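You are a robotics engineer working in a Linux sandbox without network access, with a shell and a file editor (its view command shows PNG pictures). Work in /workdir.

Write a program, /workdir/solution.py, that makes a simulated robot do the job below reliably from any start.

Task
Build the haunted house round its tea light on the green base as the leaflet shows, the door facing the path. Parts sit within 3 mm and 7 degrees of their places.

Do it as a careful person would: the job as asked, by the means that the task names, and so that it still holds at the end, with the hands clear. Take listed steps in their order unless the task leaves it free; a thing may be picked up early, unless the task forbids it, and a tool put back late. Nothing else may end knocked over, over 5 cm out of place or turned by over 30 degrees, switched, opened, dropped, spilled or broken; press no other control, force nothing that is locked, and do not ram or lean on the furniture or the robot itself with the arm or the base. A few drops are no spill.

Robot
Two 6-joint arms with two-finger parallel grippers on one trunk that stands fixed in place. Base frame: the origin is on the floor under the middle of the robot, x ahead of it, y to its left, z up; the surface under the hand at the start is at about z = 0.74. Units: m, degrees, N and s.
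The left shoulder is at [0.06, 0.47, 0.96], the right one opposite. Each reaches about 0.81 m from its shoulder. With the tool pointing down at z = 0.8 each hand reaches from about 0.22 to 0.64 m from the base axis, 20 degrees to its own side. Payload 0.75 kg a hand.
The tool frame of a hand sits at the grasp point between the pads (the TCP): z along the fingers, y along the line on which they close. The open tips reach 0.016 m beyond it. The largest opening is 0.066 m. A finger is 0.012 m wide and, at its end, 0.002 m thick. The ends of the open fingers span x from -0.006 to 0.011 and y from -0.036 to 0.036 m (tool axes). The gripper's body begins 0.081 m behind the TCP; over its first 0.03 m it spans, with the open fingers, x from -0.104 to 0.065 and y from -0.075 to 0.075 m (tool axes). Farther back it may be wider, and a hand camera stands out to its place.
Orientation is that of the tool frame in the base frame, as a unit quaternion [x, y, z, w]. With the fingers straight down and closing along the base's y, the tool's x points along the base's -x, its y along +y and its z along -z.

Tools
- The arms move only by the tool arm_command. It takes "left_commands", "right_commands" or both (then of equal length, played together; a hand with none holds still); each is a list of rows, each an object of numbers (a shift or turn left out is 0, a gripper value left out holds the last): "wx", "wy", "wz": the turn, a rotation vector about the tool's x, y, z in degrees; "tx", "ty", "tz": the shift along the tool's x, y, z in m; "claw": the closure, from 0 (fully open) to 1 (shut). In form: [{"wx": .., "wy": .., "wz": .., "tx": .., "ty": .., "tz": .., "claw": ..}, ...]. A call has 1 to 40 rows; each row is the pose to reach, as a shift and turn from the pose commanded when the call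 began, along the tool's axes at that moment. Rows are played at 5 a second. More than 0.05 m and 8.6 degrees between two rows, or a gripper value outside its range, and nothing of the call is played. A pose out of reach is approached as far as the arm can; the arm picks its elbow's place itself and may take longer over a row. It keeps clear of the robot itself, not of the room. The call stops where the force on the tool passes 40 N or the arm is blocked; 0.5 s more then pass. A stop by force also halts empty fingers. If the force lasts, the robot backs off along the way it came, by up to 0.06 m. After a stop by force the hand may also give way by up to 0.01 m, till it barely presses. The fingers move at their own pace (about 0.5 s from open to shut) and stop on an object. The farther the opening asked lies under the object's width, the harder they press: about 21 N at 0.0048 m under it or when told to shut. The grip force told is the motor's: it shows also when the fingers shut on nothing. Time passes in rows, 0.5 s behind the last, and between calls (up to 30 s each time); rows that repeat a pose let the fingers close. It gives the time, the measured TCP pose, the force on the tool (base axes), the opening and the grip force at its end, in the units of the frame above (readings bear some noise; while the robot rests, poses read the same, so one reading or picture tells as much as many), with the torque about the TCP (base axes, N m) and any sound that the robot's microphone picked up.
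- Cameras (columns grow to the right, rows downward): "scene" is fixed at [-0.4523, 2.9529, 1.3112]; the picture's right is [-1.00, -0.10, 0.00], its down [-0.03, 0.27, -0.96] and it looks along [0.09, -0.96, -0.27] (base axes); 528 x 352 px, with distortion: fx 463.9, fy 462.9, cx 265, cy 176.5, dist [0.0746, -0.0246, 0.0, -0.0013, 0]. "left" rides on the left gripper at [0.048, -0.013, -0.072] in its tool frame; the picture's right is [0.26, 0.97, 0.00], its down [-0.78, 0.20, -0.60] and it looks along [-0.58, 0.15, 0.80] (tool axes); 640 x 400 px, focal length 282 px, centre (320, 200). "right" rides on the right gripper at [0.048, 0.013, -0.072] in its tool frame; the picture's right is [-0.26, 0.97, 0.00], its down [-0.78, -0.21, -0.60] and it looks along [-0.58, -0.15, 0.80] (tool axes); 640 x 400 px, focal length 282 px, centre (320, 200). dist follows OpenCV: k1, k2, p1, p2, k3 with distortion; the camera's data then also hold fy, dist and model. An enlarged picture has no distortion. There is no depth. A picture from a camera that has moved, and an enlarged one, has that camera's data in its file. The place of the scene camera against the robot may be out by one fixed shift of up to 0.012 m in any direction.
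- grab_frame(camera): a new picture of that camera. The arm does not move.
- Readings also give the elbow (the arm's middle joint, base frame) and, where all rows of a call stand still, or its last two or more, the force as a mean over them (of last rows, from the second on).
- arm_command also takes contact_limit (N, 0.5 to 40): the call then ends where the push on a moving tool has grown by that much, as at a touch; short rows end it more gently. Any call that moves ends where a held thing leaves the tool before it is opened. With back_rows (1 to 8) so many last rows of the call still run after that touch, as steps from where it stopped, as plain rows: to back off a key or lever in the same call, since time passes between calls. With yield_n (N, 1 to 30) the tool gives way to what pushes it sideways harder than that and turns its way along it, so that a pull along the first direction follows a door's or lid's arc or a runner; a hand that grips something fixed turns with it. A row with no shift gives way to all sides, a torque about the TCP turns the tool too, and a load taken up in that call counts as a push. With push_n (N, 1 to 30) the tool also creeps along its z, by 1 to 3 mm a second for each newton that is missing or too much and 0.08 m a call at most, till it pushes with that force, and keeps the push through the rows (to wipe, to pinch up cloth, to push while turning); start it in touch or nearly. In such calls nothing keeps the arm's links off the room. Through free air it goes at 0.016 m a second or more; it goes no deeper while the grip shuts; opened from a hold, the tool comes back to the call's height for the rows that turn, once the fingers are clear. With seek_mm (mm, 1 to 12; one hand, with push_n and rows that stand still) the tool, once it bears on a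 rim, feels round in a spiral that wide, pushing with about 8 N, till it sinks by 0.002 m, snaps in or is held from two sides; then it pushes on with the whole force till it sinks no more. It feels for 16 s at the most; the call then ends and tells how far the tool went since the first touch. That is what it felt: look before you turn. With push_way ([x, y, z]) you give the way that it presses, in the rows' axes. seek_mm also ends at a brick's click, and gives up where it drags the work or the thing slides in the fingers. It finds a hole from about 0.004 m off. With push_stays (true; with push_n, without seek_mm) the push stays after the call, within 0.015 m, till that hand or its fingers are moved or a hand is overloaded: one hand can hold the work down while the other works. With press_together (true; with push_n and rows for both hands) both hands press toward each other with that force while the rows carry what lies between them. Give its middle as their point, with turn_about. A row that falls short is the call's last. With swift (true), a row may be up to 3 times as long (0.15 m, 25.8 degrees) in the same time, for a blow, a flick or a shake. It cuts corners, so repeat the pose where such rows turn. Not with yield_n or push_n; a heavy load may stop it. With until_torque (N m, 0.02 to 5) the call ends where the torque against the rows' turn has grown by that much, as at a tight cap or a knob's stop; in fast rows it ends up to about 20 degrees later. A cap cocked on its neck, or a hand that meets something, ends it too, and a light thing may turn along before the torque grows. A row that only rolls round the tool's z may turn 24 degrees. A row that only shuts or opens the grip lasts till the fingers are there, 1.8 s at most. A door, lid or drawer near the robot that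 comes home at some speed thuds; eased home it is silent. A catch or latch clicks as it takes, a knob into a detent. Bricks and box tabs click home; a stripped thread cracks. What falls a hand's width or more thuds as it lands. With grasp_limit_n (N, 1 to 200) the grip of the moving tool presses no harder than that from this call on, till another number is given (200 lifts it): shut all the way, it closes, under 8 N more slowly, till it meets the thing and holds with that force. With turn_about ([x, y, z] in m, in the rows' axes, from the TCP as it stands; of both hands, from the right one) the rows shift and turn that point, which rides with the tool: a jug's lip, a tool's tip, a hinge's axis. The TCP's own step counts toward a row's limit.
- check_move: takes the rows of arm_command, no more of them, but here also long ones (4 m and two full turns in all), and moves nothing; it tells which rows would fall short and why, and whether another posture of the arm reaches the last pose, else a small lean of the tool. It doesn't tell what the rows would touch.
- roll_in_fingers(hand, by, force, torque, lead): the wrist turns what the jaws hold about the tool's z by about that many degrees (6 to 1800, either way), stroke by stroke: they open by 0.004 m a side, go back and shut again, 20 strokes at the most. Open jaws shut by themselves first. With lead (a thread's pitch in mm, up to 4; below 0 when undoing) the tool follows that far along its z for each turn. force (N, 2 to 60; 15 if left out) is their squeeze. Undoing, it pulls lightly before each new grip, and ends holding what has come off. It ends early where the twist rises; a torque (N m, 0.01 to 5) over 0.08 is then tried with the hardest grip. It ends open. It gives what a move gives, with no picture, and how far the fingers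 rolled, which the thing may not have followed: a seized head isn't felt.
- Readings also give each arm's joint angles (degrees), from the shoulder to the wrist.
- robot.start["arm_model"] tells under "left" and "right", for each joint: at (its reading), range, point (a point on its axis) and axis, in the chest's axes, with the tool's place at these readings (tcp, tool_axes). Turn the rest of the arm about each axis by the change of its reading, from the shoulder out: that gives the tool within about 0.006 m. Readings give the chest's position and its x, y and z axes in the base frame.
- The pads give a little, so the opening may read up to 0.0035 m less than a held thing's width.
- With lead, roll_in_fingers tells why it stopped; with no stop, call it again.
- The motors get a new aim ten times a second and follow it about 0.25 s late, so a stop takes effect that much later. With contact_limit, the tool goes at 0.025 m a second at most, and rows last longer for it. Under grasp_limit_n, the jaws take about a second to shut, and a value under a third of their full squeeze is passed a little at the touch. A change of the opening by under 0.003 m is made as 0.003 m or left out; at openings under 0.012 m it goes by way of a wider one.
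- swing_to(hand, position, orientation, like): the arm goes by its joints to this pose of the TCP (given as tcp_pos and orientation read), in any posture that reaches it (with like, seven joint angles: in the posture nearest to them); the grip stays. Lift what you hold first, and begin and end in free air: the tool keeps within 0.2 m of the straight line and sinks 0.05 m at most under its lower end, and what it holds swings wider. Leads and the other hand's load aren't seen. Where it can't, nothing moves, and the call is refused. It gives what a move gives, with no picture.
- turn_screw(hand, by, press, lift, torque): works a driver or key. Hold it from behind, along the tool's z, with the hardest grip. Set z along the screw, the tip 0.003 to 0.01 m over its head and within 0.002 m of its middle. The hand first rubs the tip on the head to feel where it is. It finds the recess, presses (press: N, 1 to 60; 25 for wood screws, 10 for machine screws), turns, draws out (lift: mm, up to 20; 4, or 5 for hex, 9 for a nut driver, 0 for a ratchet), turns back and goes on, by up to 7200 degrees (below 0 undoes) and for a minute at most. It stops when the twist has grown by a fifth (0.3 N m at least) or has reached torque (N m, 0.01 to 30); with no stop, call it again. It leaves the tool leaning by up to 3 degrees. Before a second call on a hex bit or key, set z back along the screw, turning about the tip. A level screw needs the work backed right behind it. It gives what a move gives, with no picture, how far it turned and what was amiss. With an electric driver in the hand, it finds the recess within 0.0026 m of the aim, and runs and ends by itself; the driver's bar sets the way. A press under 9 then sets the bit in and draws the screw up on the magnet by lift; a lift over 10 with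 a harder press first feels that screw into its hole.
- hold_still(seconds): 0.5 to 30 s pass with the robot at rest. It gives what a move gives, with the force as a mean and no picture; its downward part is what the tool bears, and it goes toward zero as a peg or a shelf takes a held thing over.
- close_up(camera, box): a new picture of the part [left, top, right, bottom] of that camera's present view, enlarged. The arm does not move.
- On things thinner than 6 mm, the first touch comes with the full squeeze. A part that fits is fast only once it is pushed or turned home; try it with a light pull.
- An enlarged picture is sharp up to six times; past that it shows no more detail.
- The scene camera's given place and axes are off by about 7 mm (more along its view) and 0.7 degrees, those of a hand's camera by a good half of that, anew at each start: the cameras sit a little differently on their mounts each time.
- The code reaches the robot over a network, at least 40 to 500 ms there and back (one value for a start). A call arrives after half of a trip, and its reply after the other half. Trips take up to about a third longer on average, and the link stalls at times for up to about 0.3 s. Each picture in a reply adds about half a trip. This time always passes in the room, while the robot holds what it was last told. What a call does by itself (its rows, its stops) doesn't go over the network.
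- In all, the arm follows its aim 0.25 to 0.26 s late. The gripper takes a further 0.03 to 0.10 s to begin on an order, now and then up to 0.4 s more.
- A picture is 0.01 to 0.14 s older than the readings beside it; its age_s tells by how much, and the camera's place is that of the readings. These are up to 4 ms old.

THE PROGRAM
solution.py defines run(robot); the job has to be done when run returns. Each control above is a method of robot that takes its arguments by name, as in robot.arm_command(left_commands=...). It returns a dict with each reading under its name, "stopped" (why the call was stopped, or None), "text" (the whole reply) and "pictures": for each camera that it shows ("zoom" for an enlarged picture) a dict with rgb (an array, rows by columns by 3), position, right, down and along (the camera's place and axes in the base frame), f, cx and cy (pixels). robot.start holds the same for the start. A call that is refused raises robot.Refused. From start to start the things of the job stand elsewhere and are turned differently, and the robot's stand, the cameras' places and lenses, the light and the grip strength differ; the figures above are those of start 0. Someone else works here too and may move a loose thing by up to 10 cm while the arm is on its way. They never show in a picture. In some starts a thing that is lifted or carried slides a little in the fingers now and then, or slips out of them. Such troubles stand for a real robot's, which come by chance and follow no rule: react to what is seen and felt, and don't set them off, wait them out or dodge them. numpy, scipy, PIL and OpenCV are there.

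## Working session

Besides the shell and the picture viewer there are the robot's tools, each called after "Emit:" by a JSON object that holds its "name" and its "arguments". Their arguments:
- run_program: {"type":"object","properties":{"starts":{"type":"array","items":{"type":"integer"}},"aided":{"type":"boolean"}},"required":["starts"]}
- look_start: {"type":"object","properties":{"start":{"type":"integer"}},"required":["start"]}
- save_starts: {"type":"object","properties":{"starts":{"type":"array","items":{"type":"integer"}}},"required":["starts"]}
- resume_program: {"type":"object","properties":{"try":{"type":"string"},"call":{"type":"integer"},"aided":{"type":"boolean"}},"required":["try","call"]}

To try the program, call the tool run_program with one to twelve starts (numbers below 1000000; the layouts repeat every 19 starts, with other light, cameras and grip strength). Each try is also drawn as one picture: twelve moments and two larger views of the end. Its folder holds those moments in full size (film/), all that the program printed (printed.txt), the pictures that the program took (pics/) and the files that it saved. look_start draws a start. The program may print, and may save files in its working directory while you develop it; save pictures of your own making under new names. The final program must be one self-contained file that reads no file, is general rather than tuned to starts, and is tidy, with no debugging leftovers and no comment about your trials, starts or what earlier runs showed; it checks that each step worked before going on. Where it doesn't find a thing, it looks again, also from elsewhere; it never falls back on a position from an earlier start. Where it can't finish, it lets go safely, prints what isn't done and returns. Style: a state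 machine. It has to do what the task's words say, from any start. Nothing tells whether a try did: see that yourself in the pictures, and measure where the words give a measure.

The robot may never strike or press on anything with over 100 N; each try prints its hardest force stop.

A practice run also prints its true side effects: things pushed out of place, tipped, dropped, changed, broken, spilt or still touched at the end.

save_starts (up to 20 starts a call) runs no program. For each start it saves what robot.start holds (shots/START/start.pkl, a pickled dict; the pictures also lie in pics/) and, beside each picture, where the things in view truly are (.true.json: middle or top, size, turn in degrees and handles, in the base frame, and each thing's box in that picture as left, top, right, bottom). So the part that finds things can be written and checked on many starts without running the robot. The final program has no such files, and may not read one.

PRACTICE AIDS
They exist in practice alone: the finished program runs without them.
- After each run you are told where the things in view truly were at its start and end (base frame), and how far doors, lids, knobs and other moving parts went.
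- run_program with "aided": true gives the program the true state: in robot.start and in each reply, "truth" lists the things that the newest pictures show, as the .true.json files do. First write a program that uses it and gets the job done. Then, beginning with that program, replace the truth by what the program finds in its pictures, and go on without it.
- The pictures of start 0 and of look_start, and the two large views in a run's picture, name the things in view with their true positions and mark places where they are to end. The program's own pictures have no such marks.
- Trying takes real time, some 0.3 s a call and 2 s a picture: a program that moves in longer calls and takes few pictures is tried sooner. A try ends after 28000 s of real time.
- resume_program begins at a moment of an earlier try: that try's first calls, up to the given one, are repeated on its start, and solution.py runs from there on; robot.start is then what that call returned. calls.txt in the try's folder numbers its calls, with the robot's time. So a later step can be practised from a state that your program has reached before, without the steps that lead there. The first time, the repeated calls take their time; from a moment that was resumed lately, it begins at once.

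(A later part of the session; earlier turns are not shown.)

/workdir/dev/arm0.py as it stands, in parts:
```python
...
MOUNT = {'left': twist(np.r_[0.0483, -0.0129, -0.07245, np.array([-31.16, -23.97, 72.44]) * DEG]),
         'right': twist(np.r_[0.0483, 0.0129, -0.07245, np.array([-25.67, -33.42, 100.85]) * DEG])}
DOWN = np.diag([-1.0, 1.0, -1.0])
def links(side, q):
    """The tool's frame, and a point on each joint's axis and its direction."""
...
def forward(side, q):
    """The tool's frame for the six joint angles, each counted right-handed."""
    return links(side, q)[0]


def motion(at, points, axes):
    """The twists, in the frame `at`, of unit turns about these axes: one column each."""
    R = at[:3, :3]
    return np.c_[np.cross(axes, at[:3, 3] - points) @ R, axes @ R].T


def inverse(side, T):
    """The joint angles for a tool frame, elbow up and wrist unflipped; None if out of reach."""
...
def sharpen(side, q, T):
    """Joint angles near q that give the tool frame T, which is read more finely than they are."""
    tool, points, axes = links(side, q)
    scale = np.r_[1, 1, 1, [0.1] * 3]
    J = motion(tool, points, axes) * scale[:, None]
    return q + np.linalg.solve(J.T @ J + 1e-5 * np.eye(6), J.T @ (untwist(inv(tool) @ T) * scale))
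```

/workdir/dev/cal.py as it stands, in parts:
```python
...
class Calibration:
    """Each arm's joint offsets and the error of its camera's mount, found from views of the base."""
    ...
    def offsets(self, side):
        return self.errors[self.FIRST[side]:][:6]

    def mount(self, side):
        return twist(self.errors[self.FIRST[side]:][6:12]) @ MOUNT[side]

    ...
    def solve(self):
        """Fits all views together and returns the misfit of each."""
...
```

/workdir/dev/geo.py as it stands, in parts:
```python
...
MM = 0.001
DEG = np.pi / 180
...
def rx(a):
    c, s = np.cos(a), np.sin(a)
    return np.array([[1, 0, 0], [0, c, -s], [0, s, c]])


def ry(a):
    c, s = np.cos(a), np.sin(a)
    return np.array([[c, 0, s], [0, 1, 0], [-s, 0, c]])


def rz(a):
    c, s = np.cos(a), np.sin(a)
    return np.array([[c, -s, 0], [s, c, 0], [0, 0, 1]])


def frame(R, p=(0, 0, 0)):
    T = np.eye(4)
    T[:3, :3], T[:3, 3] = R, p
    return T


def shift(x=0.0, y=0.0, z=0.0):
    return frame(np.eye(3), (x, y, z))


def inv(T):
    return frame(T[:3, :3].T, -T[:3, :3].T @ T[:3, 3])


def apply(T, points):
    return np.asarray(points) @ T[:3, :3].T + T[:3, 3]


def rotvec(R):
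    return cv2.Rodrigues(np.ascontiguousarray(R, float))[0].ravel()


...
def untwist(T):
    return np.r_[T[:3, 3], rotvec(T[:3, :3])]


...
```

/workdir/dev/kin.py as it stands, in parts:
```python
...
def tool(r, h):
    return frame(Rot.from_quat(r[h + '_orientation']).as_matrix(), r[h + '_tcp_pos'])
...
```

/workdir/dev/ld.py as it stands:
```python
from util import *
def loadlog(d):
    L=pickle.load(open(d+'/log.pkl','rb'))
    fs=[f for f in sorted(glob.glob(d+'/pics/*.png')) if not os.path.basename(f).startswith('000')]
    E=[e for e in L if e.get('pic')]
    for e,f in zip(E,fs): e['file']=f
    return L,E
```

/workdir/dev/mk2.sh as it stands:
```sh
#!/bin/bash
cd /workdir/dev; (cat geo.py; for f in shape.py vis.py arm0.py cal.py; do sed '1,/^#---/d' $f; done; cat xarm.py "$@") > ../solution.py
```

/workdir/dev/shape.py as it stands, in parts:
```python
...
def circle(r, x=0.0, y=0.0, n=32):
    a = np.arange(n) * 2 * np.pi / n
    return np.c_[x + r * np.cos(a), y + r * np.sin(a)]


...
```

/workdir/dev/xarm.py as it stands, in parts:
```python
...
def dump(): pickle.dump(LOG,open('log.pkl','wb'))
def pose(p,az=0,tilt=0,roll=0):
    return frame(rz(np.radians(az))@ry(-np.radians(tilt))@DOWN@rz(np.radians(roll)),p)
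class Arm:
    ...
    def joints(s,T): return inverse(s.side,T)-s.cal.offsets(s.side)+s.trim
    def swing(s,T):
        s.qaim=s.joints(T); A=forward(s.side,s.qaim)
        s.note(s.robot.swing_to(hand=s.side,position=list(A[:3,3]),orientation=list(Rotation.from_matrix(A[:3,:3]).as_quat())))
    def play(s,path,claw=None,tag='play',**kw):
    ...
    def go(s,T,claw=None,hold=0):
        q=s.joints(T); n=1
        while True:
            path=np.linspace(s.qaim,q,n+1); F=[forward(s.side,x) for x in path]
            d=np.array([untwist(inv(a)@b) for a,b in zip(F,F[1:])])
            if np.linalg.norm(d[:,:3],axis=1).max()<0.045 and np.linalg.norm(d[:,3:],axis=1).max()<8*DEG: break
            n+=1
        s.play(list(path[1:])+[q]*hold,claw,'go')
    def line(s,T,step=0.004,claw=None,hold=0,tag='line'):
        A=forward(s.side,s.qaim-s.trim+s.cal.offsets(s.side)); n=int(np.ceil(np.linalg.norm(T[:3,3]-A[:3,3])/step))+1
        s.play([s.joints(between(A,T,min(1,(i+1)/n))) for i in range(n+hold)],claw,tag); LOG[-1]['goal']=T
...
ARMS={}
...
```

```bash
cd /workdir; rm -f pics/a.png; python - <<'E'
import pickle,numpy as np
try:
    import matplotlib; matplotlib.use('Agg'); import matplotlib.pyplot as plt
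except Exception as e: print(e); plt=None
import cv2
from PIL import Image
W,H=320,260
S=np.full((4*H,6*W,3),255,np.uint8)
row=0
for run in ('015_start9','015_start3'):
    L=pickle.load(open(f'runs/{run}/log.pkl','rb'))
    for h in ('left','right'):
        E=[e for e in L if e['h']==h and e['tag']!='go']
        c=np.degrees([e['qaim'] for e in E]);q=np.degrees([e['q'] for e in E]); tag=[e['tag'] for e in E]
        c0=c[0].copy(); c-=c0; q-=c0
        for j in range(6):
            sc=[80,38,56,56,56,56][j]; off=[0,1.1,.3,0,0,0][j]
            P=lambda x,y:(int(j*W+W/2+x*sc),int(row*H+H/2-(y-off)*sc))
            cv2.line(S,P(-1.5,-1.5),P(1.5,1.5),(200,200,200)); cv2.rectangle(S,(j*W,row*H),(j*W+W,row*H+H),(0,0,0))
            for i in range(len(E)):
                col={'still':(0,160,0),'tri':(0,0,255),'jump':(255,0,0),'ramp':(200,0,200)}[tag[i]]
                cv2.circle(S,P(c[i,j],q[i,j]),2,col,-1)
                if i and tag[i] in('tri','still'): cv2.line(S,P(c[i-1,j],q[i-1,j]),P(c[i,j],q[i,j]),col)
        row+=1
Image.fromarray(S).save('pics/a.png')
E
```

```text
No module named 'matplotlib'
```

View /workdir/pics/a.png

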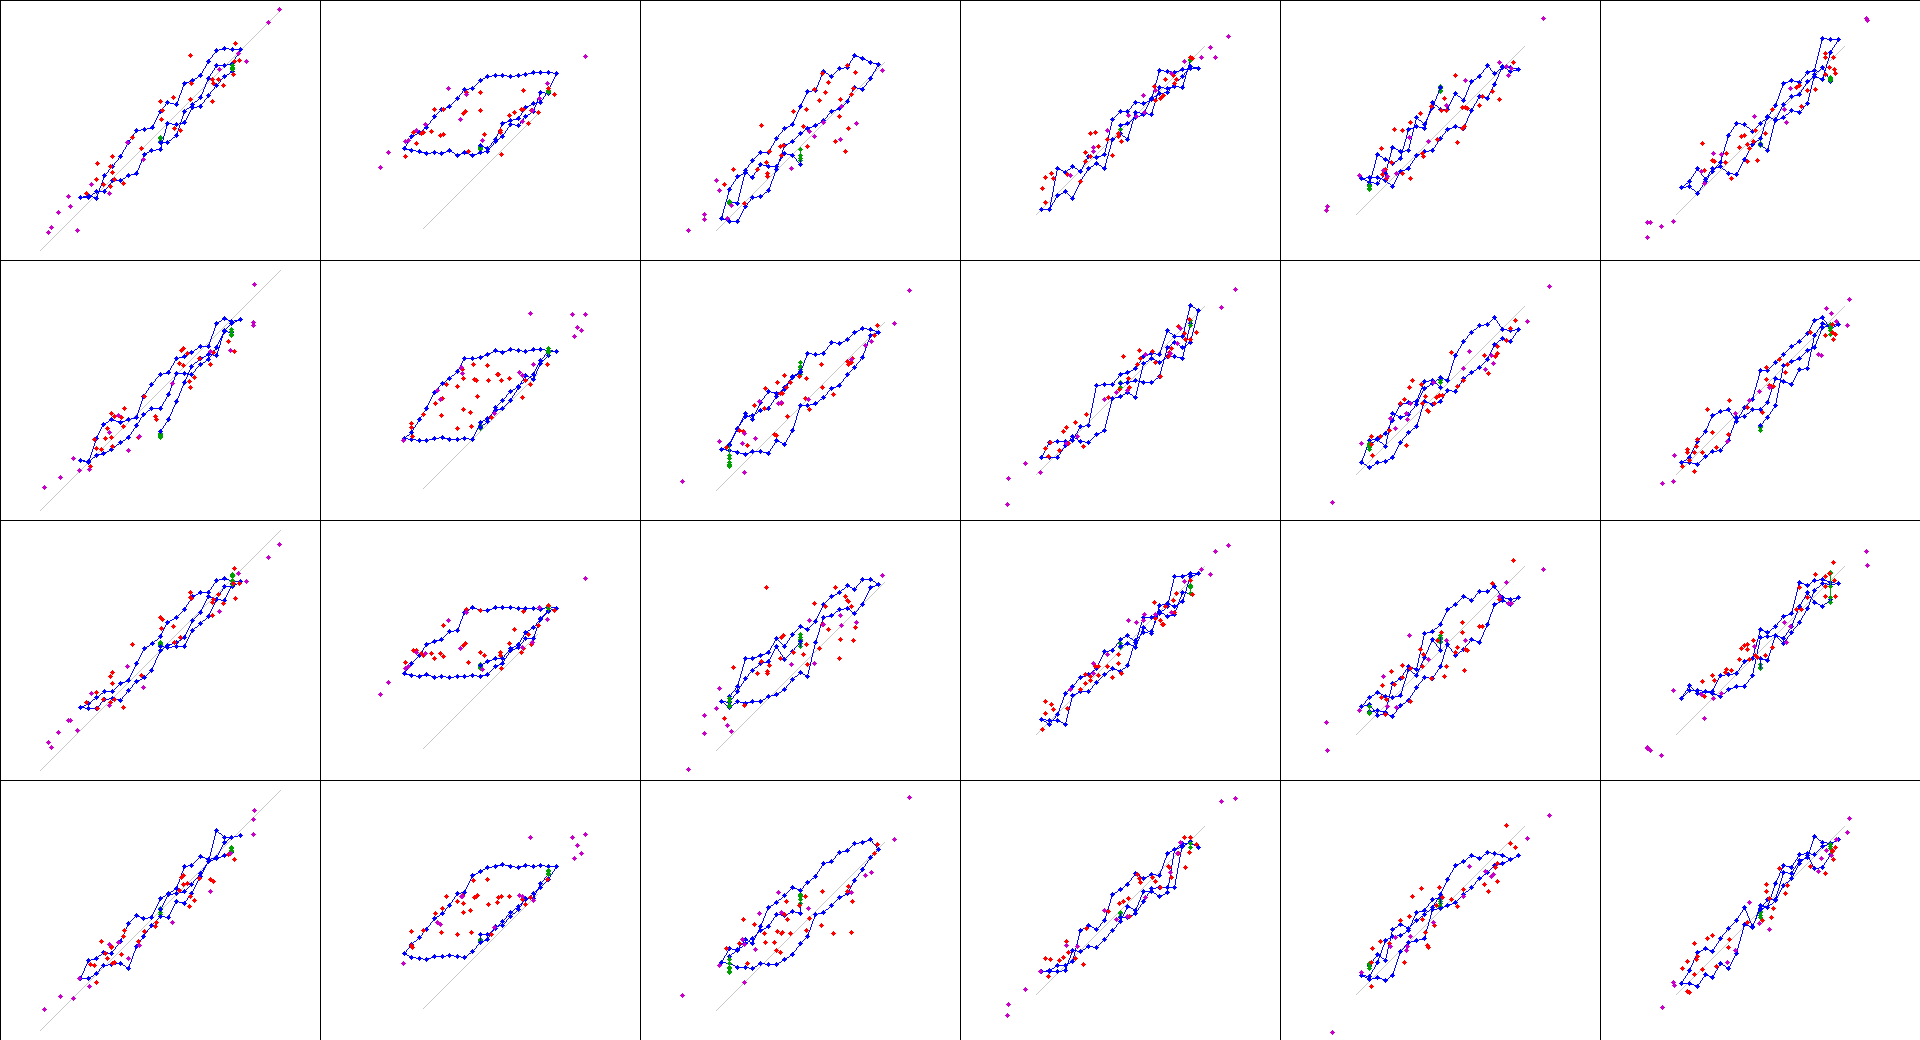

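```bash
cd /workdir/dev; python - <<'E'
from ld import *
from arm0 import *
import kin
np.set_printoptions(precision=2,suppress=True,linewidth=200)
D={}
for run in ('015_start9','015_start3'):
    L=pickle.load(open(f'../runs/{run}/log.pkl','rb'))
    for h in ('left','right'):
        E=[e for e in L if e['h']==h]
        for a,b in zip(E,E[1:]):
            D.setdefault(b['tag'],[]).append(np.degrees(np.r_[b['qaim']-a['qaim'],b['q']-a['q'],b['q']-b['qaim'],a['q']-a['qaim']]))
for t in ('still','tri','jump','ramp'):
    A=np.array(D[t]); dc,dq,e,e0=A[:,:6],A[:,6:12],A[:,12:18],A[:,18:]
    print(t,len(A),'std dq-dc',(dq-dc).std(0))
    if t=='still': print(dq[:12]); continue
    R=np.zeros_like(e)
    for j in range(6):
        s=np.sign(dc[:,j]); m=(np.abs(dq[:,j])>(0.05 if t=='tri' else 0.3))&(np.sign(dq[:,j])==s)
        X=np.c_[np.ones(len(s)),s]; b=np.linalg.lstsq(X[m],e[m,j],rcond=None)[0]; R[:,j]=(e[:,j]-X@b)*m
        print('  j',j,'centre,half',b,'res',R[m,j].std().round(2),'lag1',np.corrcoef(R[1:,j],R[:-1,j])[0,1].round(2))
    print(np.corrcoef(R.T))
# small steps from earlier runs
for s in (0,1,2):
    L=pickle.load(open(f'../runs/013_start{s}/log.pkl','rb')); L=[e for e in L if e['h']=='left']
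    out=[]
    for a,b in zip(L,L[1:]):
        if b['tag'].startswith('fb'):
            qa,qb=[inverse('left',kin.tool(x['r'],'left')) for x in (a,b)]
            out.append(np.r_[np.linalg.norm(b['cmd'][:3,3]-a['cmd'][:3,3])/MM,np.degrees(qb-qa-inverse('left',b['cmd'])+inverse('left',a['cmd']))])
    out=np.array(out)
    for lo,hi in((0,.3),(.3,.6),(.6,1.1),(1.1,2),(2,9)):
        m=(out[:,0]>=lo)&(out[:,0]<hi)
        if m.sum(): print(s,lo,hi,m.sum(),np.sqrt((out[m,1:]**2).mean(0)))
E
```

```text
still 48 std dq-dc [0.04 0.06 0.07 0.04 0.06 0.07]
[[-0.07  0.06 -0.04 -0.11 -0.09  0.12]
 [-0.01  0.05 -0.1   0.    0.05 -0.01]
 [-0.    0.04 -0.07  0.    0.03 -0.  ]
 [-0.04 -0.07  0.07  0.06 -0.09  0.04]
 [-0.    0.04 -0.07  0.    0.03 -0.  ]
 [-0.01  0.01 -0.04  0.    0.03 -0.01]
 [ 0.02  0.03 -0.02 -0.   -0.    0.02]
 [ 0.01  0.02 -0.01 -0.   -0.01  0.01]
 [ 0.01  0.02 -0.01 -0.   -0.01  0.01]
 [ 0.01  0.02 -0.01 -0.   -0.01  0.01]
 [ 0.01 -0.01  0.04 -0.   -0.03  0.01]
 [ 0.02  0.03 -0.02 -0.   -0.02  0.02]]
tri 200 std dq-dc [0.09 0.16 0.14 0.2  0.17 0.18]
  j 0 centre,half [ 0.02 -0.12] res 0.1 lag1 0.3
  j 1 centre,half [ 1.26 -0.92] res 0.35 lag1 0.28
  j 2 centre,half [ 0.29 -0.32] res 0.18 lag1 0.38
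  j 3 centre,half [-0.01 -0.1 ] res 0.15 lag1 0.08
  j 4 centre,half [ 0.02 -0.22] res 0.16 lag1 0.24
  j 5 centre,half [ 0.04 -0.1 ] res 0.19 lag1 0.24
[[ 1.    0.08  0.02 -0.1   0.    0.53]
 [ 0.08  1.   -0.16 -0.    0.04 -0.02]
 [ 0.02 -0.16  1.   -0.02 -0.11 -0.04]
 [-0.1  -0.   -0.02  1.   -0.16 -0.13]
 [ 0.    0.04 -0.11 -0.16  1.   -0.06]
 [ 0.53 -0.02 -0.04 -0.13 -0.06  1.  ]]
jump 120 std dq-dc [0.29 1.35 0.6  0.36 0.49 0.36]
  j 0 centre,half [-0.02 -0.18] res 0.13 lag1 0.34
  j 1 centre,half [ 1.2 -1.1] res 0.26 lag1 0.13
  j 2 centre,half [ 0.32 -0.35] res 0.31 lag1 0.05
  j 3 centre,half [ 0.   -0.19] res 0.16 lag1 -0.11
  j 4 centre,half [ 0.06 -0.23] res 0.29 lag1 0.33
  j 5 centre,half [ 0.01 -0.18] res 0.21 lag1 0.13
[[ 1.    0.11 -0.06 -0.2   0.24  0.34]
 [ 0.11  1.   -0.1  -0.05  0.17 -0.19]
 [-0.06 -0.1   1.   -0.19 -0.32  0.08]
 [-0.2  -0.05 -0.19  1.   -0.09 -0.31]
 [ 0.24  0.17 -0.32 -0.09  1.    0.1 ]
 [ 0.34 -0.19  0.08 -0.31  0.1   1.  ]]
ramp 60 std dq-dc [0.33 1.56 0.65 0.3  0.49 0.4 ]
  j 0 centre,half [ 0.   -0.18] res 0.12 lag1 -0.06
  j 1 centre,half [ 1.31 -1.09] res 0.29 lag1 0.12
  j 2 centre,half [ 0.27 -0.37] res 0.23 lag1 0.1
  j 3 centre,half [ 0.02 -0.12] res 0.15 lag1 -0.21
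  j 4 centre,half [ 0.07 -0.23] res 0.24 lag1 -0.13
  j 5 centre,half [ 0.02 -0.15] res 0.22 lag1 -0.13
[[ 1.    0.02 -0.08 -0.38  0.12  0.45]
 [ 0.02  1.   -0.45  0.09  0.38  0.06]
 [-0.08 -0.45  1.   -0.03 -0.57  0.  ]
 [-0.38  0.09 -0.03  1.   -0.03 -0.42]
 [ 0.12  0.38 -0.57 -0.03  1.   -0.03]
 [ 0.45  0.06  0.   -0.42 -0.03  1.  ]]
0 0 0.3 1 [0.02 0.01 0.02 0.   0.03 0.02]
0 0.3 0.6 5 [0.03 0.11 0.22 0.05 0.18 0.04]
0 0.6 1.1 15 [0.03 0.1  0.19 0.03 0.14 0.03]
0 1.1 2 37 [0.07 0.12 0.23 0.05 0.13 0.08]
0 2 9 5 [0.07 0.28 0.37 0.05 0.09 0.12]
1 0 0.3 1 [0.   0.16 0.45 0.05 0.38 0.05]
1 0.3 0.6 3 [0.04 0.08 0.12 0.04 0.03 0.07]
1 0.6 1.1 21 [0.05 0.11 0.16 0.09 0.12 0.1 ]
1 1.1 2 35 [0.06 0.18 0.28 0.12 0.17 0.15]
1 2 9 3 [0.1  0.18 0.46 0.06 0.27 0.13]
2 0 0.3 3 [0.04 0.01 0.03 0.05 0.09 0.05]
2 0.3 0.6 8 [0.02 0.08 0.14 0.01 0.07 0.03]
2 0.6 1.1 27 [0.05 0.09 0.14 0.06 0.12 0.06]
2 1.1 2 20 [0.06 0.12 0.16 0.06 0.12 0.07]
2 2 9 5 [0.11 0.19 0.11 0.08 0.19 0.11]
```

```bash
cd /workdir/dev; cat > e10.py <<'E'
def run(robot):
    cal=Calibration()
    for h in ('left','right'): ARMS[h]=Arm(robot,h,cal); ARMS[h].trim=np.zeros(6)
    ARMS['right'].swing(pose([0.35,-0.45,1.0],0)); ARMS['left'].swing(pose([0.35,0.45,1.0],0))
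    a=ARMS['left']; a.go(pose([0.33,0.05,0.95],-55,10)); q0=a.qaim.copy()
    if abs(robot.start['left_tcp_pos'][0]-0.3472)<1e-3:
        d=np.array([1,1,-1,1,-1,1])*DEG
        for s,n in ((0.02,1),(0.06,1),(0.2,1),(0.2,8),(0.6,1),(0.6,8),(0.6,24)):
            a.play(list(np.linspace(a.qaim,q0-7*d,5)[1:])); a.play(list(np.linspace(a.qaim,q0-4*d,5)[1:]))
            for k in range(14): a.play(list(np.linspace(a.qaim,a.qaim+s*d,n+1)[1:]),tag=f'{s}x{n}')
    else:
        for s,n in ((0.1,1),(0.3,1),(1,1),(1,8),(3,1),(3,8),(3,24)):
            T=pose([0.33,0.05,0.95],-55,10); a.go(shift(z=0.03)@T); a.line(T)
            for k in range(14): a.play([a.joints(shift(z=-s*MM*(k+(i+1)/n))@T) for i in range(n)],tag=f'{s}x{n}')
    dump()
E
./mk2.sh e10.py
```

```text
(no output)
```

Emit:
{"name": "run_program", "arguments": {"starts": [0,3]}}

```text
start 0: the program ran to its end; ended at 208 s after 115 calls; force stops 0; side effects: none; picture: runs/016_start0/film.png
truly, at the start (base frame, m): graveyard base middle [0.544, -0.031, 0.749], turned -17.0 degrees; battery tea light middle [0.339, 0.034, 0.758], turned -8.0 degrees; window wall middle [0.452, 0.202, 0.776], turned -103.0 degrees; window wall middle [0.421, 0.209, 0.776], turned -103.0 degrees; window wall middle [0.39, 0.216, 0.776], turned -103.0 degrees; door wall middle [0.359, 0.223, 0.776], turned -103.0 degrees; grooved corner post middle [0.506, -0.182, 0.782], turned -90.0 degrees; grooved corner post middle [0.506, -0.226, 0.782], turned -90.0 degrees; grooved corner post middle [0.506, -0.27, 0.782], turned -90.0 degrees; grooved corner post middle [0.506, -0.314, 0.782], turned -90.0 degrees; upper storey middle [0.563, 0.179, 0.768], turned -67.0 degrees; slate roof middle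 [0.36, 0.329, 0.758], turned -146.0 degrees; chimney middle [0.636, -0.189, 0.756], turned -147.0 degrees; chimney middle [0.309, -0.324, 0.756], turned 71.0 degrees; roof bat middle [0.448, -0.288, 0.775], turned -90.0 degrees; gravestone middle [0.39, -0.192, 0.766], turned -90.0 degrees
truly, at the end (base frame, m): graveyard base middle [0.544, -0.031, 0.749], turned -17.0 degrees; battery tea light middle [0.339, 0.034, 0.758], turned -8.0 degrees; window wall middle [0.452, 0.202, 0.776], turned -103.0 degrees; window wall middle [0.421, 0.209, 0.776], turned -103.0 degrees; window wall middle [0.39, 0.216, 0.776], turned -103.0 degrees; door wall middle [0.359, 0.223, 0.776], turned -103.0 degrees; grooved corner post middle [0.506, -0.182, 0.782], turned -90.0 degrees; grooved corner post middle [0.506, -0.226, 0.782], turned -90.0 degrees; grooved corner post middle [0.506, -0.27, 0.782], turned -90.0 degrees; upper storey middle [0.563, 0.179, 0.768], turned -67.0 degrees; slate roof middle [0.36, 0.329, 0.758], turned -146.0 degrees; roof bat middle [0.448, -0.288, 0.775], turned -90.0 degrees; gravestone middle [0.39, -0.192, 0.766], turned -90.0 degrees; dead tree middle [0.448, -0.202, 0.778], turned -90.0 degrees; wall holder middle [0.406, 0.212, 0.747], turned -103.0 degrees; earring box middle [0.387, -0.525, 0.748], turned -84.0 degrees

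start 3: the program ran to its end; ended at 228 s after 115 calls; force stops 0; side effects: none; picture: runs/016_start3/film.png
truly, at the start (base frame, m): graveyard base middle [0.329, 0.126, 0.749], turned 114.0 degrees; battery tea light middle [0.372, 0.426, 0.758], turned 29.0 degrees; window wall middle [0.385, 0.33, 0.776], turned -75.0 degrees; window wall middle [0.354, 0.322, 0.776], turned -75.0 degrees; window wall middle [0.323, 0.314, 0.776], turned -75.0 degrees; door wall middle [0.292, 0.305, 0.776], turned -75.0 degrees; grooved corner post middle [0.502, -0.065, 0.782], turned -95.0 degrees; grooved corner post middle [0.499, -0.109, 0.782], turned -95.0 degrees; grooved corner post middle [0.495, -0.153, 0.782], turned -95.0 degrees; grooved corner post middle [0.492, -0.196, 0.782], turned -95.0 degrees; upper storey middle [0.535, 0.275, 0.768], turned 171.0 degrees; slate roof middle [0.582, 0.422, 0.758], turned -11.0 degrees; chimney middle [0.286, -0.175, 0.756], turned -170.0 degrees; roof bat middle [0.436, -0.166, 0.775], turned -95.0 degrees; gravestone middle [0.386, -0.067, 0.766], turned -95.0 degrees; dead tree middle [0.443, -0.081, 0.778], turned -95.0 degrees
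truly, at the end (base frame, m): graveyard base middle [0.329, 0.126, 0.749], turned 114.0 degrees; battery tea light middle [0.372, 0.426, 0.758], turned 29.0 degrees; window wall middle [0.385, 0.33, 0.776], turned -75.0 degrees; window wall middle [0.354, 0.322, 0.776], turned -75.0 degrees; window wall middle [0.323, 0.314, 0.776], turned -75.0 degrees; door wall middle [0.292, 0.305, 0.776], turned -75.0 degrees; grooved corner post middle [0.502, -0.065, 0.782], turned -95.0 degrees; grooved corner post middle [0.499, -0.109, 0.782], turned -95.0 degrees; grooved corner post middle [0.495, -0.153, 0.782], turned -95.0 degrees; grooved corner post middle [0.492, -0.196, 0.782], turned -95.0 degrees; upper storey middle [0.535, 0.275, 0.768], turned 171.0 degrees; slate roof middle [0.582, 0.422, 0.758], turned -11.0 degrees; chimney middle [0.286, -0.175, 0.756], turned -170.0 degrees; roof bat middle [0.436, -0.166, 0.775], turned -95.0 degrees; gravestone middle [0.386, -0.067, 0.766], turned -95.0 degrees; dead tree middle [0.443, -0.081, 0.778], turned -95.0 degrees
```

```bash
cd /workdir/dev; python - <<'E'
from ld import *
from arm0 import *
for run in ('016_start0','016_start3'):
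    L=pickle.load(open(f'../runs/{run}/log.pkl','rb')); D={}
    for a,b in zip(L,L[1:]):
        if 'x' in b['tag']: D.setdefault(b['tag'],[]).append(np.r_[np.degrees(b['q']-b['qaim']),(b['tool'][:3,3]-forward('left',b['qaim'])[:3,3])@rz(-55*DEG)/MM,b['t']-a['t']])
    for t,A in D.items():
        A=np.array(A); print(t,'mean',A.mean(0),'std',A.std(0)[:9],'dstd',np.diff(A,axis=0).std(0)[:9])
    for t in list(D)[1:3]: print(t); print(np.array(D[t])[:,:9])
E
```

```text
0.02x1 mean [-0.1   0.24  0.74 -0.1   0.04 -0.23 -3.75 -0.78 -6.03  0.8 ] std [0.04 0.03 0.04 0.2  0.19 0.06 0.58 0.53 0.23] dstd [0.04 0.03 0.04 0.14 0.11 0.07 0.35 0.39 0.13]
0.06x1 mean [-0.19  0.48  0.43  0.04  0.27 -0.31 -3.17 -1.07 -6.38  0.79] std [0.12 0.06 0.12 0.17 0.14 0.19 0.47 0.86 0.44] dstd [0.05 0.06 0.11 0.2  0.12 0.06 0.47 0.66 0.41]
0.2x1 mean [-0.24  0.52  0.42  0.03  0.23 -0.33 -3.02 -1.69 -6.8   0.8 ] std [0.09 0.12 0.24 0.11 0.21 0.14 0.95 0.81 0.53] dstd [0.08 0.1  0.18 0.2  0.25 0.14 1.1  0.6  0.74]
0.2x8 mean [-0.28  0.59  0.3   0.13  0.3  -0.33 -2.72 -1.7  -6.69  2.2 ] std [0.05 0.09 0.1  0.13 0.14 0.15 0.57 0.65 0.54] dstd [0.08 0.12 0.11 0.21 0.21 0.18 0.78 1.09 0.68]
0.6x1 mean [-0.38  0.47  0.57  0.04  0.35 -0.43 -4.07 -3.01 -7.59  0.8 ] std [0.07 0.19 0.21 0.13 0.2  0.21 0.55 0.5  1.07] dstd [0.11 0.21 0.29 0.15 0.32 0.32 0.58 0.72 0.85]
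0.6x8 mean [-0.29  0.5   0.57  0.05  0.13 -0.32 -3.29 -2.25 -7.71  2.19] std [0.07 0.16 0.25 0.11 0.22 0.17 1.01 0.59 0.7 ] dstd [0.09 0.23 0.35 0.17 0.34 0.27 1.63 0.74 0.77]
0.6x24 mean [-0.22  0.49  0.54  0.08  0.09 -0.29 -2.98 -1.57 -7.41  5.39] std [0.09 0.09 0.13 0.14 0.15 0.12 0.49 0.54 0.58] dstd [0.13 0.13 0.16 0.21 0.23 0.19 0.71 0.62 0.66]
0.06x1
[[ 0.02  0.37  0.59 -0.33  0.27 -0.09 -3.77 -0.54 -6.23]
 [-0.01  0.44  0.55  0.2   0.28 -0.03 -3.48  0.92 -6.68]
 [-0.03  0.38  0.6   0.03  0.29 -0.02 -3.83  0.25 -6.43]
 [-0.12  0.42  0.48 -0.02  0.42 -0.11 -3.84 -0.65 -6.18]
 [-0.13  0.52  0.21  0.05  0.46 -0.26 -2.73 -0.63 -5.53]
 [-0.15  0.5   0.24 -0.01  0.51 -0.28 -3.06 -0.94 -5.58]
 [-0.12  0.5   0.38 -0.12  0.28 -0.23 -2.92 -1.1  -6.23]
 [-0.18  0.53  0.29 -0.11  0.31 -0.31 -2.65 -1.59 -5.98]
 [-0.24  0.56  0.37 -0.07  0.31 -0.39 -3.12 -1.93 -6.73]
 [-0.31  0.57  0.36  0.33  0.12 -0.48 -2.34 -1.18 -6.78]
 [-0.34  0.45  0.55  0.24 -0.04 -0.49 -2.71 -1.72 -6.73]
 [-0.38  0.42  0.54  0.18  0.05 -0.54 -3.07 -2.26 -6.48]
 [-0.28  0.53  0.47  0.14  0.24 -0.55 -3.29 -1.55 -7.03]
 [-0.32  0.5   0.46  0.08  0.34 -0.59 -3.65 -2.09 -6.78]]
0.2x1
[[-0.02  0.44  0.61  0.01 -0.19 -0.09 -2.24  0.13 -6.88]
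 [-0.12  0.33  0.81 -0.09  0.   -0.26 -3.95 -0.88 -7.08]
 [-0.21  0.36  0.8   0.18  0.09 -0.18 -4.22 -0.72 -7.38]
 [-0.2   0.53  0.37 -0.11  0.24 -0.14 -2.83 -1.72 -6.48]
 [-0.33  0.61  0.44  0.12  0.3  -0.29 -3.42 -2.08 -7.58]
 [-0.22  0.67  0.23 -0.08  0.4  -0.28 -2.73 -1.86 -6.99]
 [-0.28  0.73  0.03  0.2   0.64 -0.38 -2.64 -1.48 -6.59]
 [-0.31  0.71  0.06  0.18  0.13 -0.55 -1.03 -1.91 -6.4 ]
 [-0.16  0.52  0.25  0.05  0.15 -0.26 -1.87 -1.   -5.81]
 [-0.23  0.59  0.25 -0.12  0.45 -0.39 -3.   -2.09 -6.52]
 [-0.32  0.4   0.44  0.09  0.22 -0.55 -3.07 -2.21 -5.93]
 [-0.28  0.46  0.65 -0.11  0.31 -0.51 -4.4  -2.43 -7.64]
 [-0.32  0.46  0.52  0.05  0.48 -0.3  -4.35 -2.27 -7.06]
 [-0.39  0.5   0.47  0.   -0.02 -0.36 -2.46 -3.16 -6.87]]
0.1x1 mean [ 0.02  0.67 -0.02  0.09  0.27 -0.19 -0.98  0.47 -5.86  0.93] std [0.02 0.03 0.12 0.03 0.08 0.03 0.44 0.12 0.63] dstd [0.01 0.05 0.09 0.02 0.12 0.02 0.15 0.11 0.15]
0.3x1 mean [-0.03  0.72 -0.1   0.13  0.22 -0.25 -0.47  0.15 -5.83  0.94] std [0.01 0.03 0.16 0.04 0.05 0.02 0.66 0.09 0.81] dstd [0.02 0.03 0.09 0.04 0.04 0.03 0.34 0.07 0.52]
1x1 mean [-0.03  0.53  0.23  0.08  0.17 -0.23 -1.85  0.12 -5.99  0.95] std [0.02 0.19 0.08 0.05 0.09 0.04 0.22 0.12 1.59] dstd [0.02 0.06 0.13 0.04 0.14 0.03 0.27 0.12 0.33]
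1x8 mean [-0.07  0.62  0.45  0.01  0.05 -0.25 -2.55 -0.46 -7.91  2.34] std [0.06 0.15 0.1  0.07 0.1  0.08 0.32 0.29 1.54] dstd [0.02 0.03 0.11 0.04 0.13 0.03 0.36 0.14 0.49]
3x1 mean [-0.05  0.32  0.34  0.05  0.02 -0.22 -1.91 -0.21 -4.73  0.95] std [0.03 0.25 0.14 0.06 0.13 0.04 0.39 0.16 2.45] dstd [0.04 0.09 0.14 0.08 0.13 0.06 0.37 0.11 0.95]
3x8 mean [-0.06  0.42  0.34  0.02 -0.08 -0.24 -1.66 -0.34 -5.54  2.34] std [0.04 0.21 0.13 0.06 0.12 0.07 0.43 0.21 2.36] dstd [0.03 0.09 0.12 0.04 0.14 0.04 0.62 0.19 0.92]
3x24 mean [-0.02  0.51  0.3   0.02 -0.04 -0.21 -1.67 -0.04 -6.11  5.55] std [0.02 0.13 0.11 0.03 0.09 0.03 0.33 0.19 1.22] dstd [0.02 0.11 0.12 0.03 0.1  0.03 0.41 0.16 0.87]
0.3x1
[[-0.03  0.68 -0.13  0.15  0.23 -0.25 -0.33  0.23 -5.3 ]
 [-0.04  0.68 -0.09  0.15  0.19 -0.26 -0.39  0.15 -5.5 ]
 [-0.    0.73 -0.15  0.04  0.14 -0.19  0.06  0.08 -5.6 ]
 [-0.02  0.73 -0.19  0.04  0.18 -0.21  0.08 -0.06 -5.4 ]
 [-0.06  0.75 -0.24  0.15  0.27 -0.28 -0.    0.   -5.3 ]
 [-0.05  0.73 -0.22  0.15  0.28 -0.27 -0.08  0.06 -5.2 ]
 [-0.04  0.77 -0.27  0.15  0.28 -0.26  0.11  0.16 -5.3 ]
 [-0.04  0.76 -0.29  0.15  0.3  -0.26  0.11  0.16 -5.2 ]
 [-0.04  0.74 -0.24  0.15  0.28 -0.26 -0.02  0.14 -5.2 ]
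 [-0.04  0.69 -0.18  0.15  0.26 -0.26 -0.25  0.17 -5.2 ]
 [-0.03  0.74  0.1   0.13  0.19 -0.25 -1.33  0.2  -7.1 ]
 [-0.03  0.7   0.16  0.13  0.17 -0.25 -1.55  0.23 -7.1 ]
 [-0.02  0.68  0.18  0.13  0.18 -0.24 -1.63  0.29 -7.  ]
 [-0.03  0.73  0.13  0.13  0.17 -0.24 -1.41  0.25 -7.2 ]]
1x1
[[-0.    0.76  0.3   0.11  0.23 -0.21 -2.38  0.44 -8.4 ]
 [-0.04  0.85  0.13  0.12  0.31 -0.25 -1.88  0.1  -8.3 ]
 [-0.03  0.75  0.21  0.07  0.17 -0.23 -1.8   0.04 -7.8 ]
 [-0.03  0.69  0.17  0.07  0.27 -0.23 -1.94  0.02 -7.1 ]
 [-0.05  0.65  0.22  0.14  0.16 -0.27 -1.8   0.04 -7.  ]
 [-0.03  0.6   0.29  0.13  0.15 -0.25 -2.05  0.21 -6.9 ]
 [-0.03  0.57  0.2   0.13  0.26 -0.25 -2.05  0.21 -6.2 ]
 [-0.02  0.54  0.09  0.08  0.25 -0.22 -1.47  0.17 -5.3 ]
 [-0.05  0.41  0.36  0.15  0.01 -0.28 -1.88  0.1  -5.6 ]
 [-0.05  0.43  0.23  0.09  0.21 -0.26 -2.   -0.07 -5.2 ]
 [-0.01  0.37  0.25  0.04  0.1  -0.2  -1.66  0.07 -4.7 ]
 [-0.01  0.34  0.16  0.04  0.22 -0.2  -1.66  0.07 -4.  ]
 [ 0.01  0.22  0.35 -0.01 -0.01 -0.16 -1.75  0.12 -3.9 ]
 [ 0.01  0.22  0.25 -0.01  0.09 -0.16 -1.61  0.15 -3.4 ]]
```

```bash
cd /workdir; python - <<'E'
import pickle,numpy as np
np.set_printoptions(precision=2,suppress=True,linewidth=200)
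L=pickle.load(open('runs/014_start9/log.pkl','rb'))
i=[k for k,e in enumerate(L) if e['tag']=='light before'][0]
for e in L[i-12:i+4]:
    if e.get('pic'): print('pic',e['tag']); continue
    print(e['tag'],e['h'][0],e['t'],np.degrees(e['q']),np.degrees(e['q']-e['qaim']),(e['tool'][:3,3]-e['goal'][:3,3])*1000 if 'goal' in e else '',e['force'],e['width'])
E
grep -n "" runs/014_start9/calls.txt | sed -n 195,200p | cut -c1-400
```

```text
line l 291.4 [-10.14  18.96  94.1   -0.8   67.6  -15.56] [ 0.38 -0.88 -1.27 -2.52  1.7   1.51] [ 3.05  4.96 -8.02] [ 0.6  0.5 -2.7] 0.0347
go l 293.5 [-26.82 -25.79 146.92   0.12  57.47  -0.76] [ 0.21 -2.92 -2.16 -1.6   2.59  0.83]  [ 2.3 -1.6  0.3] 0.0549
line l 295.3 [-27.1   -6.81 155.93  -0.75  27.97   0.4 ] [-0.08 -5.99 -1.25 -2.47  3.22  1.98] [ 9.27 -3.65 12.99] [-0.4  0.3  1.5] 0.0549
line l 297.2 [-27.17  -2.8  156.45  -0.94  23.54   0.64] [-0.14 -6.87 -1.19 -2.66  4.15  2.23] [ 9.04 -4.16 15.23] [ 0.6 -0.4  1. ] 0.0549
settle l 298.1 [-27.17  -2.74 156.42  -1.01  23.64   0.7 ] [ -0.05 -10.28  -1.88  -2.68   6.53   2.78] [ 8.84 -4.15 15.13] [ 0.3 -0.2  2. ] 0.0549
settle l 298.9 [-27.17  -2.75 156.46  -1.01  23.59   0.7 ] [  0.05 -13.71  -2.51  -2.69   8.84   3.32] [ 8.64 -4.05 15.03] [0.  0.7 2.8] 0.0549
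settle l 299.9 [-27.19  -2.88 156.51  -1.    23.68   0.68] [  0.13 -17.26  -3.1   -2.7   11.24   3.85] [ 8.34 -3.95 15.33] [-0.1 -0.1  2.3] 0.0549
settle l 300.7 [-27.2   -2.89 156.53  -1.    23.67   0.67] [  0.19 -20.81  -3.69  -2.7   13.63   4.36] [ 8.24 -3.95 15.33] [0.4 0.3 1.8] 0.0549
settle l 301.6 [-27.23  -2.89 156.57  -1.    23.63   0.64] [  0.23 -24.35  -4.24  -2.7   15.97   4.84] [ 8.04 -3.95 15.23] [-0.2  0.5  1.6] 0.0549
settle l 302.4 [-27.31  -2.82 156.5   -0.78  23.76   0.36] [  0.2  -27.82  -4.86  -2.48  18.45   5.05] [ 7.95 -3.84 15.14] [-0.3  0.2  2.5] 0.0549
settle l 303.3 [-27.33  -2.83 156.52  -0.78  23.75   0.34] [  0.17 -31.31  -5.45  -2.31  20.89   5.3 ] [ 7.85 -3.84 15.14] [0.4 0.9 1.8] 0.0549
settle l 304.1 [-27.36  -2.83 156.61  -0.78  23.67   0.31] [  0.11 -34.8   -5.96  -2.13  23.26   5.53] [ 7.45 -3.74 14.94] [0.7 0.  2.7] 0.0549
pic light before
down l 305.6 [-27.36  -2.83 156.65  -0.78  23.62   0.31] [  0.11 -40.24  -6.1   -2.14  28.84   5.53] [ 7.25 -3.64 31.84] [0.4 0.8 1.2] 0.0549
grip l 306.8 [-27.36  -2.83 156.65  -0.78  23.62   0.31] [  0.11 -40.24  -6.1   -2.14  28.84   5.53]  [-0.4  0.2  0.8] 0.0
lift l 308.5 [-27.76  -4.61 156.01  -0.77  27.68  -0.26] [ -0.29 -36.89  -6.58  -2.12  27.61   4.95] [ 3.28 -2.94 22.77] [ 0.6  0.3 -3.7] 0.0
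195:195 317.9 s arm_command
196:196 322.0 s arm_command
197:197 322.1 s close_up
198:198 325.4 s arm_command
199:199 325.6 s close_up
200:200 327.7 s arm_command
```

```bash
cd /workdir/dev
cat > xarm.py <<'E'
import pickle
LOG=[]
def dump(): pickle.dump(LOG,open('log.pkl','wb'))
def pose(p,az=0,tilt=0,roll=0):
    return frame(rz(np.radians(az))@ry(-np.radians(tilt))@DOWN@rz(np.radians(roll)),p)
SLACK=np.array([[-0.16,0.35,-0.05,-0.12,-0.2,-0.15],[0.16,2.2,0.6,0.12,0.26,0.15]])*DEG
SAG=np.array([0,0.4,0.2,0,0.2,0])*DEG
def grid(n):
    return np.stack(np.meshgrid(*[np.linspace(-1,1,n)]*3),-1).reshape(-1,3)
class Arm:
    def __init__(s,robot,side,cal):
        s.robot,s.side,s.cal=robot,side,cal
        s.note(robot.start); s.slack=SLACK.copy()
        s.skew=robot.start['pictures'][side]['position']-(forward(side,s.q)@MOUNT[side])[:3,3]
    def note(s,r):
        h=s.side; a=np.radians(r[h+'_joint angles']); k=-1 if h=='left' else 1
        T=frame(Rotation.from_quat(r[h+'_orientation']).as_matrix(),r[h+'_tcp_pos'])
        s.q=sharpen(h,np.array([k*a[0],a[1],a[3],k*a[4],a[5],k*a[6]]),T); s.width=r[h+'_width']; s.force=np.array(r[h+'_contact_force']); s.r=r
        if r.get('stopped'): print('STOP',r['stopped'])
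    def tool(s): return forward(s.side,s.q+s.cal.offsets(s.side))
    def joints(s,T): return inverse(s.side,T)-s.cal.offsets(s.side)-SAG
    def swing(s,T):
        s.aim=A=forward(s.side,s.joints(T))
        s.note(s.robot.swing_to(hand=s.side,position=list(A[:3,3]),orientation=list(Rotation.from_matrix(A[:3,:3]).as_quat())))
    def play(s,path,claw=None,tag='play',**kw):
        for i in range(0,len(path),40):
            rows=[]
            for T in path[i:i+40]:
                v=untwist(inv(s.aim)@T).round(7); row=dict(zip(('tx','ty','tz','wx','wy','wz'),map(float,np.r_[v[:3],v[3:]/DEG])))
                if claw is not None: row['claw']=claw
                rows.append(row)
            s.note(s.robot.arm_command(**{s.side+'_commands':rows},**kw)); s.aim=T
            if 'measured' in (s.r.get('stopped') or ''): s.aim=forward(s.side,s.q)
        LOG.append(dict(tag=tag,h=s.side,qaim=inverse(s.side,s.aim),q=s.q.copy(),tool=s.tool(),force=s.force,width=s.width,t=s.r['time_s']))
    def go(s,T,claw=None,hold=0):
        q=s.joints(T); n=1
        while True:
            F=[forward(s.side,x) for x in np.linspace(inverse(s.side,s.aim),q,n+1)]
            d=np.array([untwist(inv(a)@b) for a,b in zip(F,F[1:])])
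            if np.linalg.norm(d[:,:3],axis=1).max()<0.045 and np.linalg.norm(d[:,3:],axis=1).max()<8*DEG: break
            n+=1
        s.play(F[1:]+F[-1:]*hold,claw,'go'); s.slack=SLACK.copy()
    def shift_for(s,tip,goal):
        plain=goal-apply(s.tool(),tip)
        aimed=inverse(s.side,shift(*plain)@s.aim)
        tool,points,axes=links(s.side,aimed)
        per_shift=np.linalg.solve(motion(frame(np.eye(3),tool[:3,3]),points,axes),np.eye(6)[:,:3])
        near=np.clip(s.q,*(aimed+s.slack))
        tool,points,axes=links(s.side,near+s.cal.offsets(s.side))
        at=apply(tool,tip); per_turn=np.cross(axes,at-points)
        best=np.zeros(3); turn=rz(aimed[0])
        for span in (1,0.25,0.06):
            more=best+(grid(13)*[12*MM,6*MM,27*MM]*span)@turn.T
            q=(aimed+more@per_shift.T)
            miss=at+(np.clip(s.q,q+s.slack[0],q+s.slack[1])-near)@per_turn-goal
            best=more[((miss**2)@[1,1,0.15]+0.0015*(more**2)@[1,1,0.5]).argmin()]
        return plain+best
    def slide(s,tip,goal,pace=0.004,tag='slide',claw=None):
        d=s.shift_for(tip,goal); before=s.q
        n=int(np.ceil(max(np.linalg.norm(goal-apply(s.tool(),tip))/pace,np.linalg.norm(d)/0.04,1)))
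        s.play([shift(*(d*(i+1)/n))@s.aim for i in range(n)],claw,tag)
        lag=s.q-inverse(s.side,s.aim); moved=np.outer([1,-1],s.q-before)>0.07*DEG
        s.slack=np.where(moved,s.slack+0.6*(lag-s.slack),s.slack)
        s.slack=np.array([np.minimum(s.slack[0],lag),np.maximum(s.slack[1],lag)])
        e=apply(s.tool(),tip)-goal; LOG[-1].update(err=e,d=d,slack=s.slack.copy()); return e
    def home_in(s,tip,goal,tol=0.45*MM):
        """comes down to goal"""
        for k,h in enumerate([12,6,3,1,0,0,0,0,0,0]):
            e=s.slide(tip,goal+[0,0,h*MM],0.005,'stage')
            if h<=1 and np.hypot(*e[:2])<tol and -1.2*MM<e[2]+h*MM<2*MM: break
        return k,e
    def grip(s,w): s.play([s.aim],1-w/0.066,'grip')
    def picture(s,P=None,k=1,tag='pic'):
        if P is None: r=s.robot.grab_frame(camera=s.side); p=r['pictures'][s.side]
        else:
            c=apply(inv(s.tool()@s.cal.mount(s.side)),P); u,v=320+281.8*c[0]/c[2],200+281.8*c[1]/c[2]
            w,hh=320/k,200/k; u=np.clip(u,w,640-w);v=np.clip(v,hh,400-hh)
            r=s.robot.close_up(camera=s.side,box=[int(round(x)) for x in (u-w,v-hh,u+w,v+hh)]); p=r['pictures']['zoom']
        u,_,vt=np.linalg.svd(np.c_[p['right'],p['down'],p['along']])
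        q=sharpen(s.side,s.q,frame(u@vt,p['position']-s.skew)@inv(MOUNT[s.side])); T=forward(s.side,q+s.cal.offsets(s.side))
        LOG.append(dict(tag=tag,h=s.side,pic=True,q=q,tool=T,cam=T@s.cal.mount(s.side),width=s.width,tools={h:a.tool() for h,a in ARMS.items()},widths={h:a.width for h,a in ARMS.items()}))
ARMS={}
def campose(h,P,dist,az,elev,roll=0,v=120):
    a,e=np.radians(az),np.radians(elev)
    d=np.array([np.cos(a)*np.cos(e),np.sin(a)*np.cos(e),-np.sin(e)])
    right=np.array([-np.sin(a),np.cos(a),0]); down=np.cross(d,right)
    Rc=np.c_[right,down,d]@rz(np.radians(roll))@rx(np.arctan((v-200)/281.8))
    return frame(Rc,np.array(P)-dist*d)@inv(MOUNT[h])
E
cat > e11.py <<'E'
def run(robot):
    cal=Calibration()
    for h in ('left','right'): ARMS[h]=Arm(robot,h,cal)
    ARMS['right'].swing(pose([0.35,-0.45,1.0],0)); ARMS['left'].swing(pose([0.35,0.45,1.0],0))
    rng=np.random.default_rng(int(robot.start['left_tcp_pos'][0]*1e4))
    for h,k in (('left',1),('right',-1)):
        a=ARMS[h]
        for rep in range(9):
            while True:
                P=np.array([rng.uniform(0.25,0.45),k*rng.uniform(-0.08,0.2),rng.uniform(0.87,0.92)])
                az=np.degrees(np.arctan2(P[1]-0.47*k,P[0]-0.06))+rng.uniform(-50,50)
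                T=pose(P,az,rng.choice([0,0,10,20,30]))
                q=inverse(h,shift(z=0.06)@T)
                if q is not None and q[2]>35*DEG and q[4]>25*DEG: break
            a.go(shift(z=0.045)@T); tip=apply(inv(T),P-[0,0,0.05]); goal=P-[0,0,0.05]
            n,e=a.home_in(tip,goal+[0,0,0.002])
            e1=a.slide(tip,goal-[0,0,0.0015],0.002,'entry'); e2=a.slide(tip,goal-[0,0,0.01],0.002,'deep')
            LOG[-1].update(n=n,e=e,e1=e1,rot=rotvec(a.tool()[:3,:3]@T[:3,:3].T))
        a.go(pose([0.35,0.45*k,1.0],0))
    dump()
E
./mk2.sh e11.py
```

```text
(no output)
```

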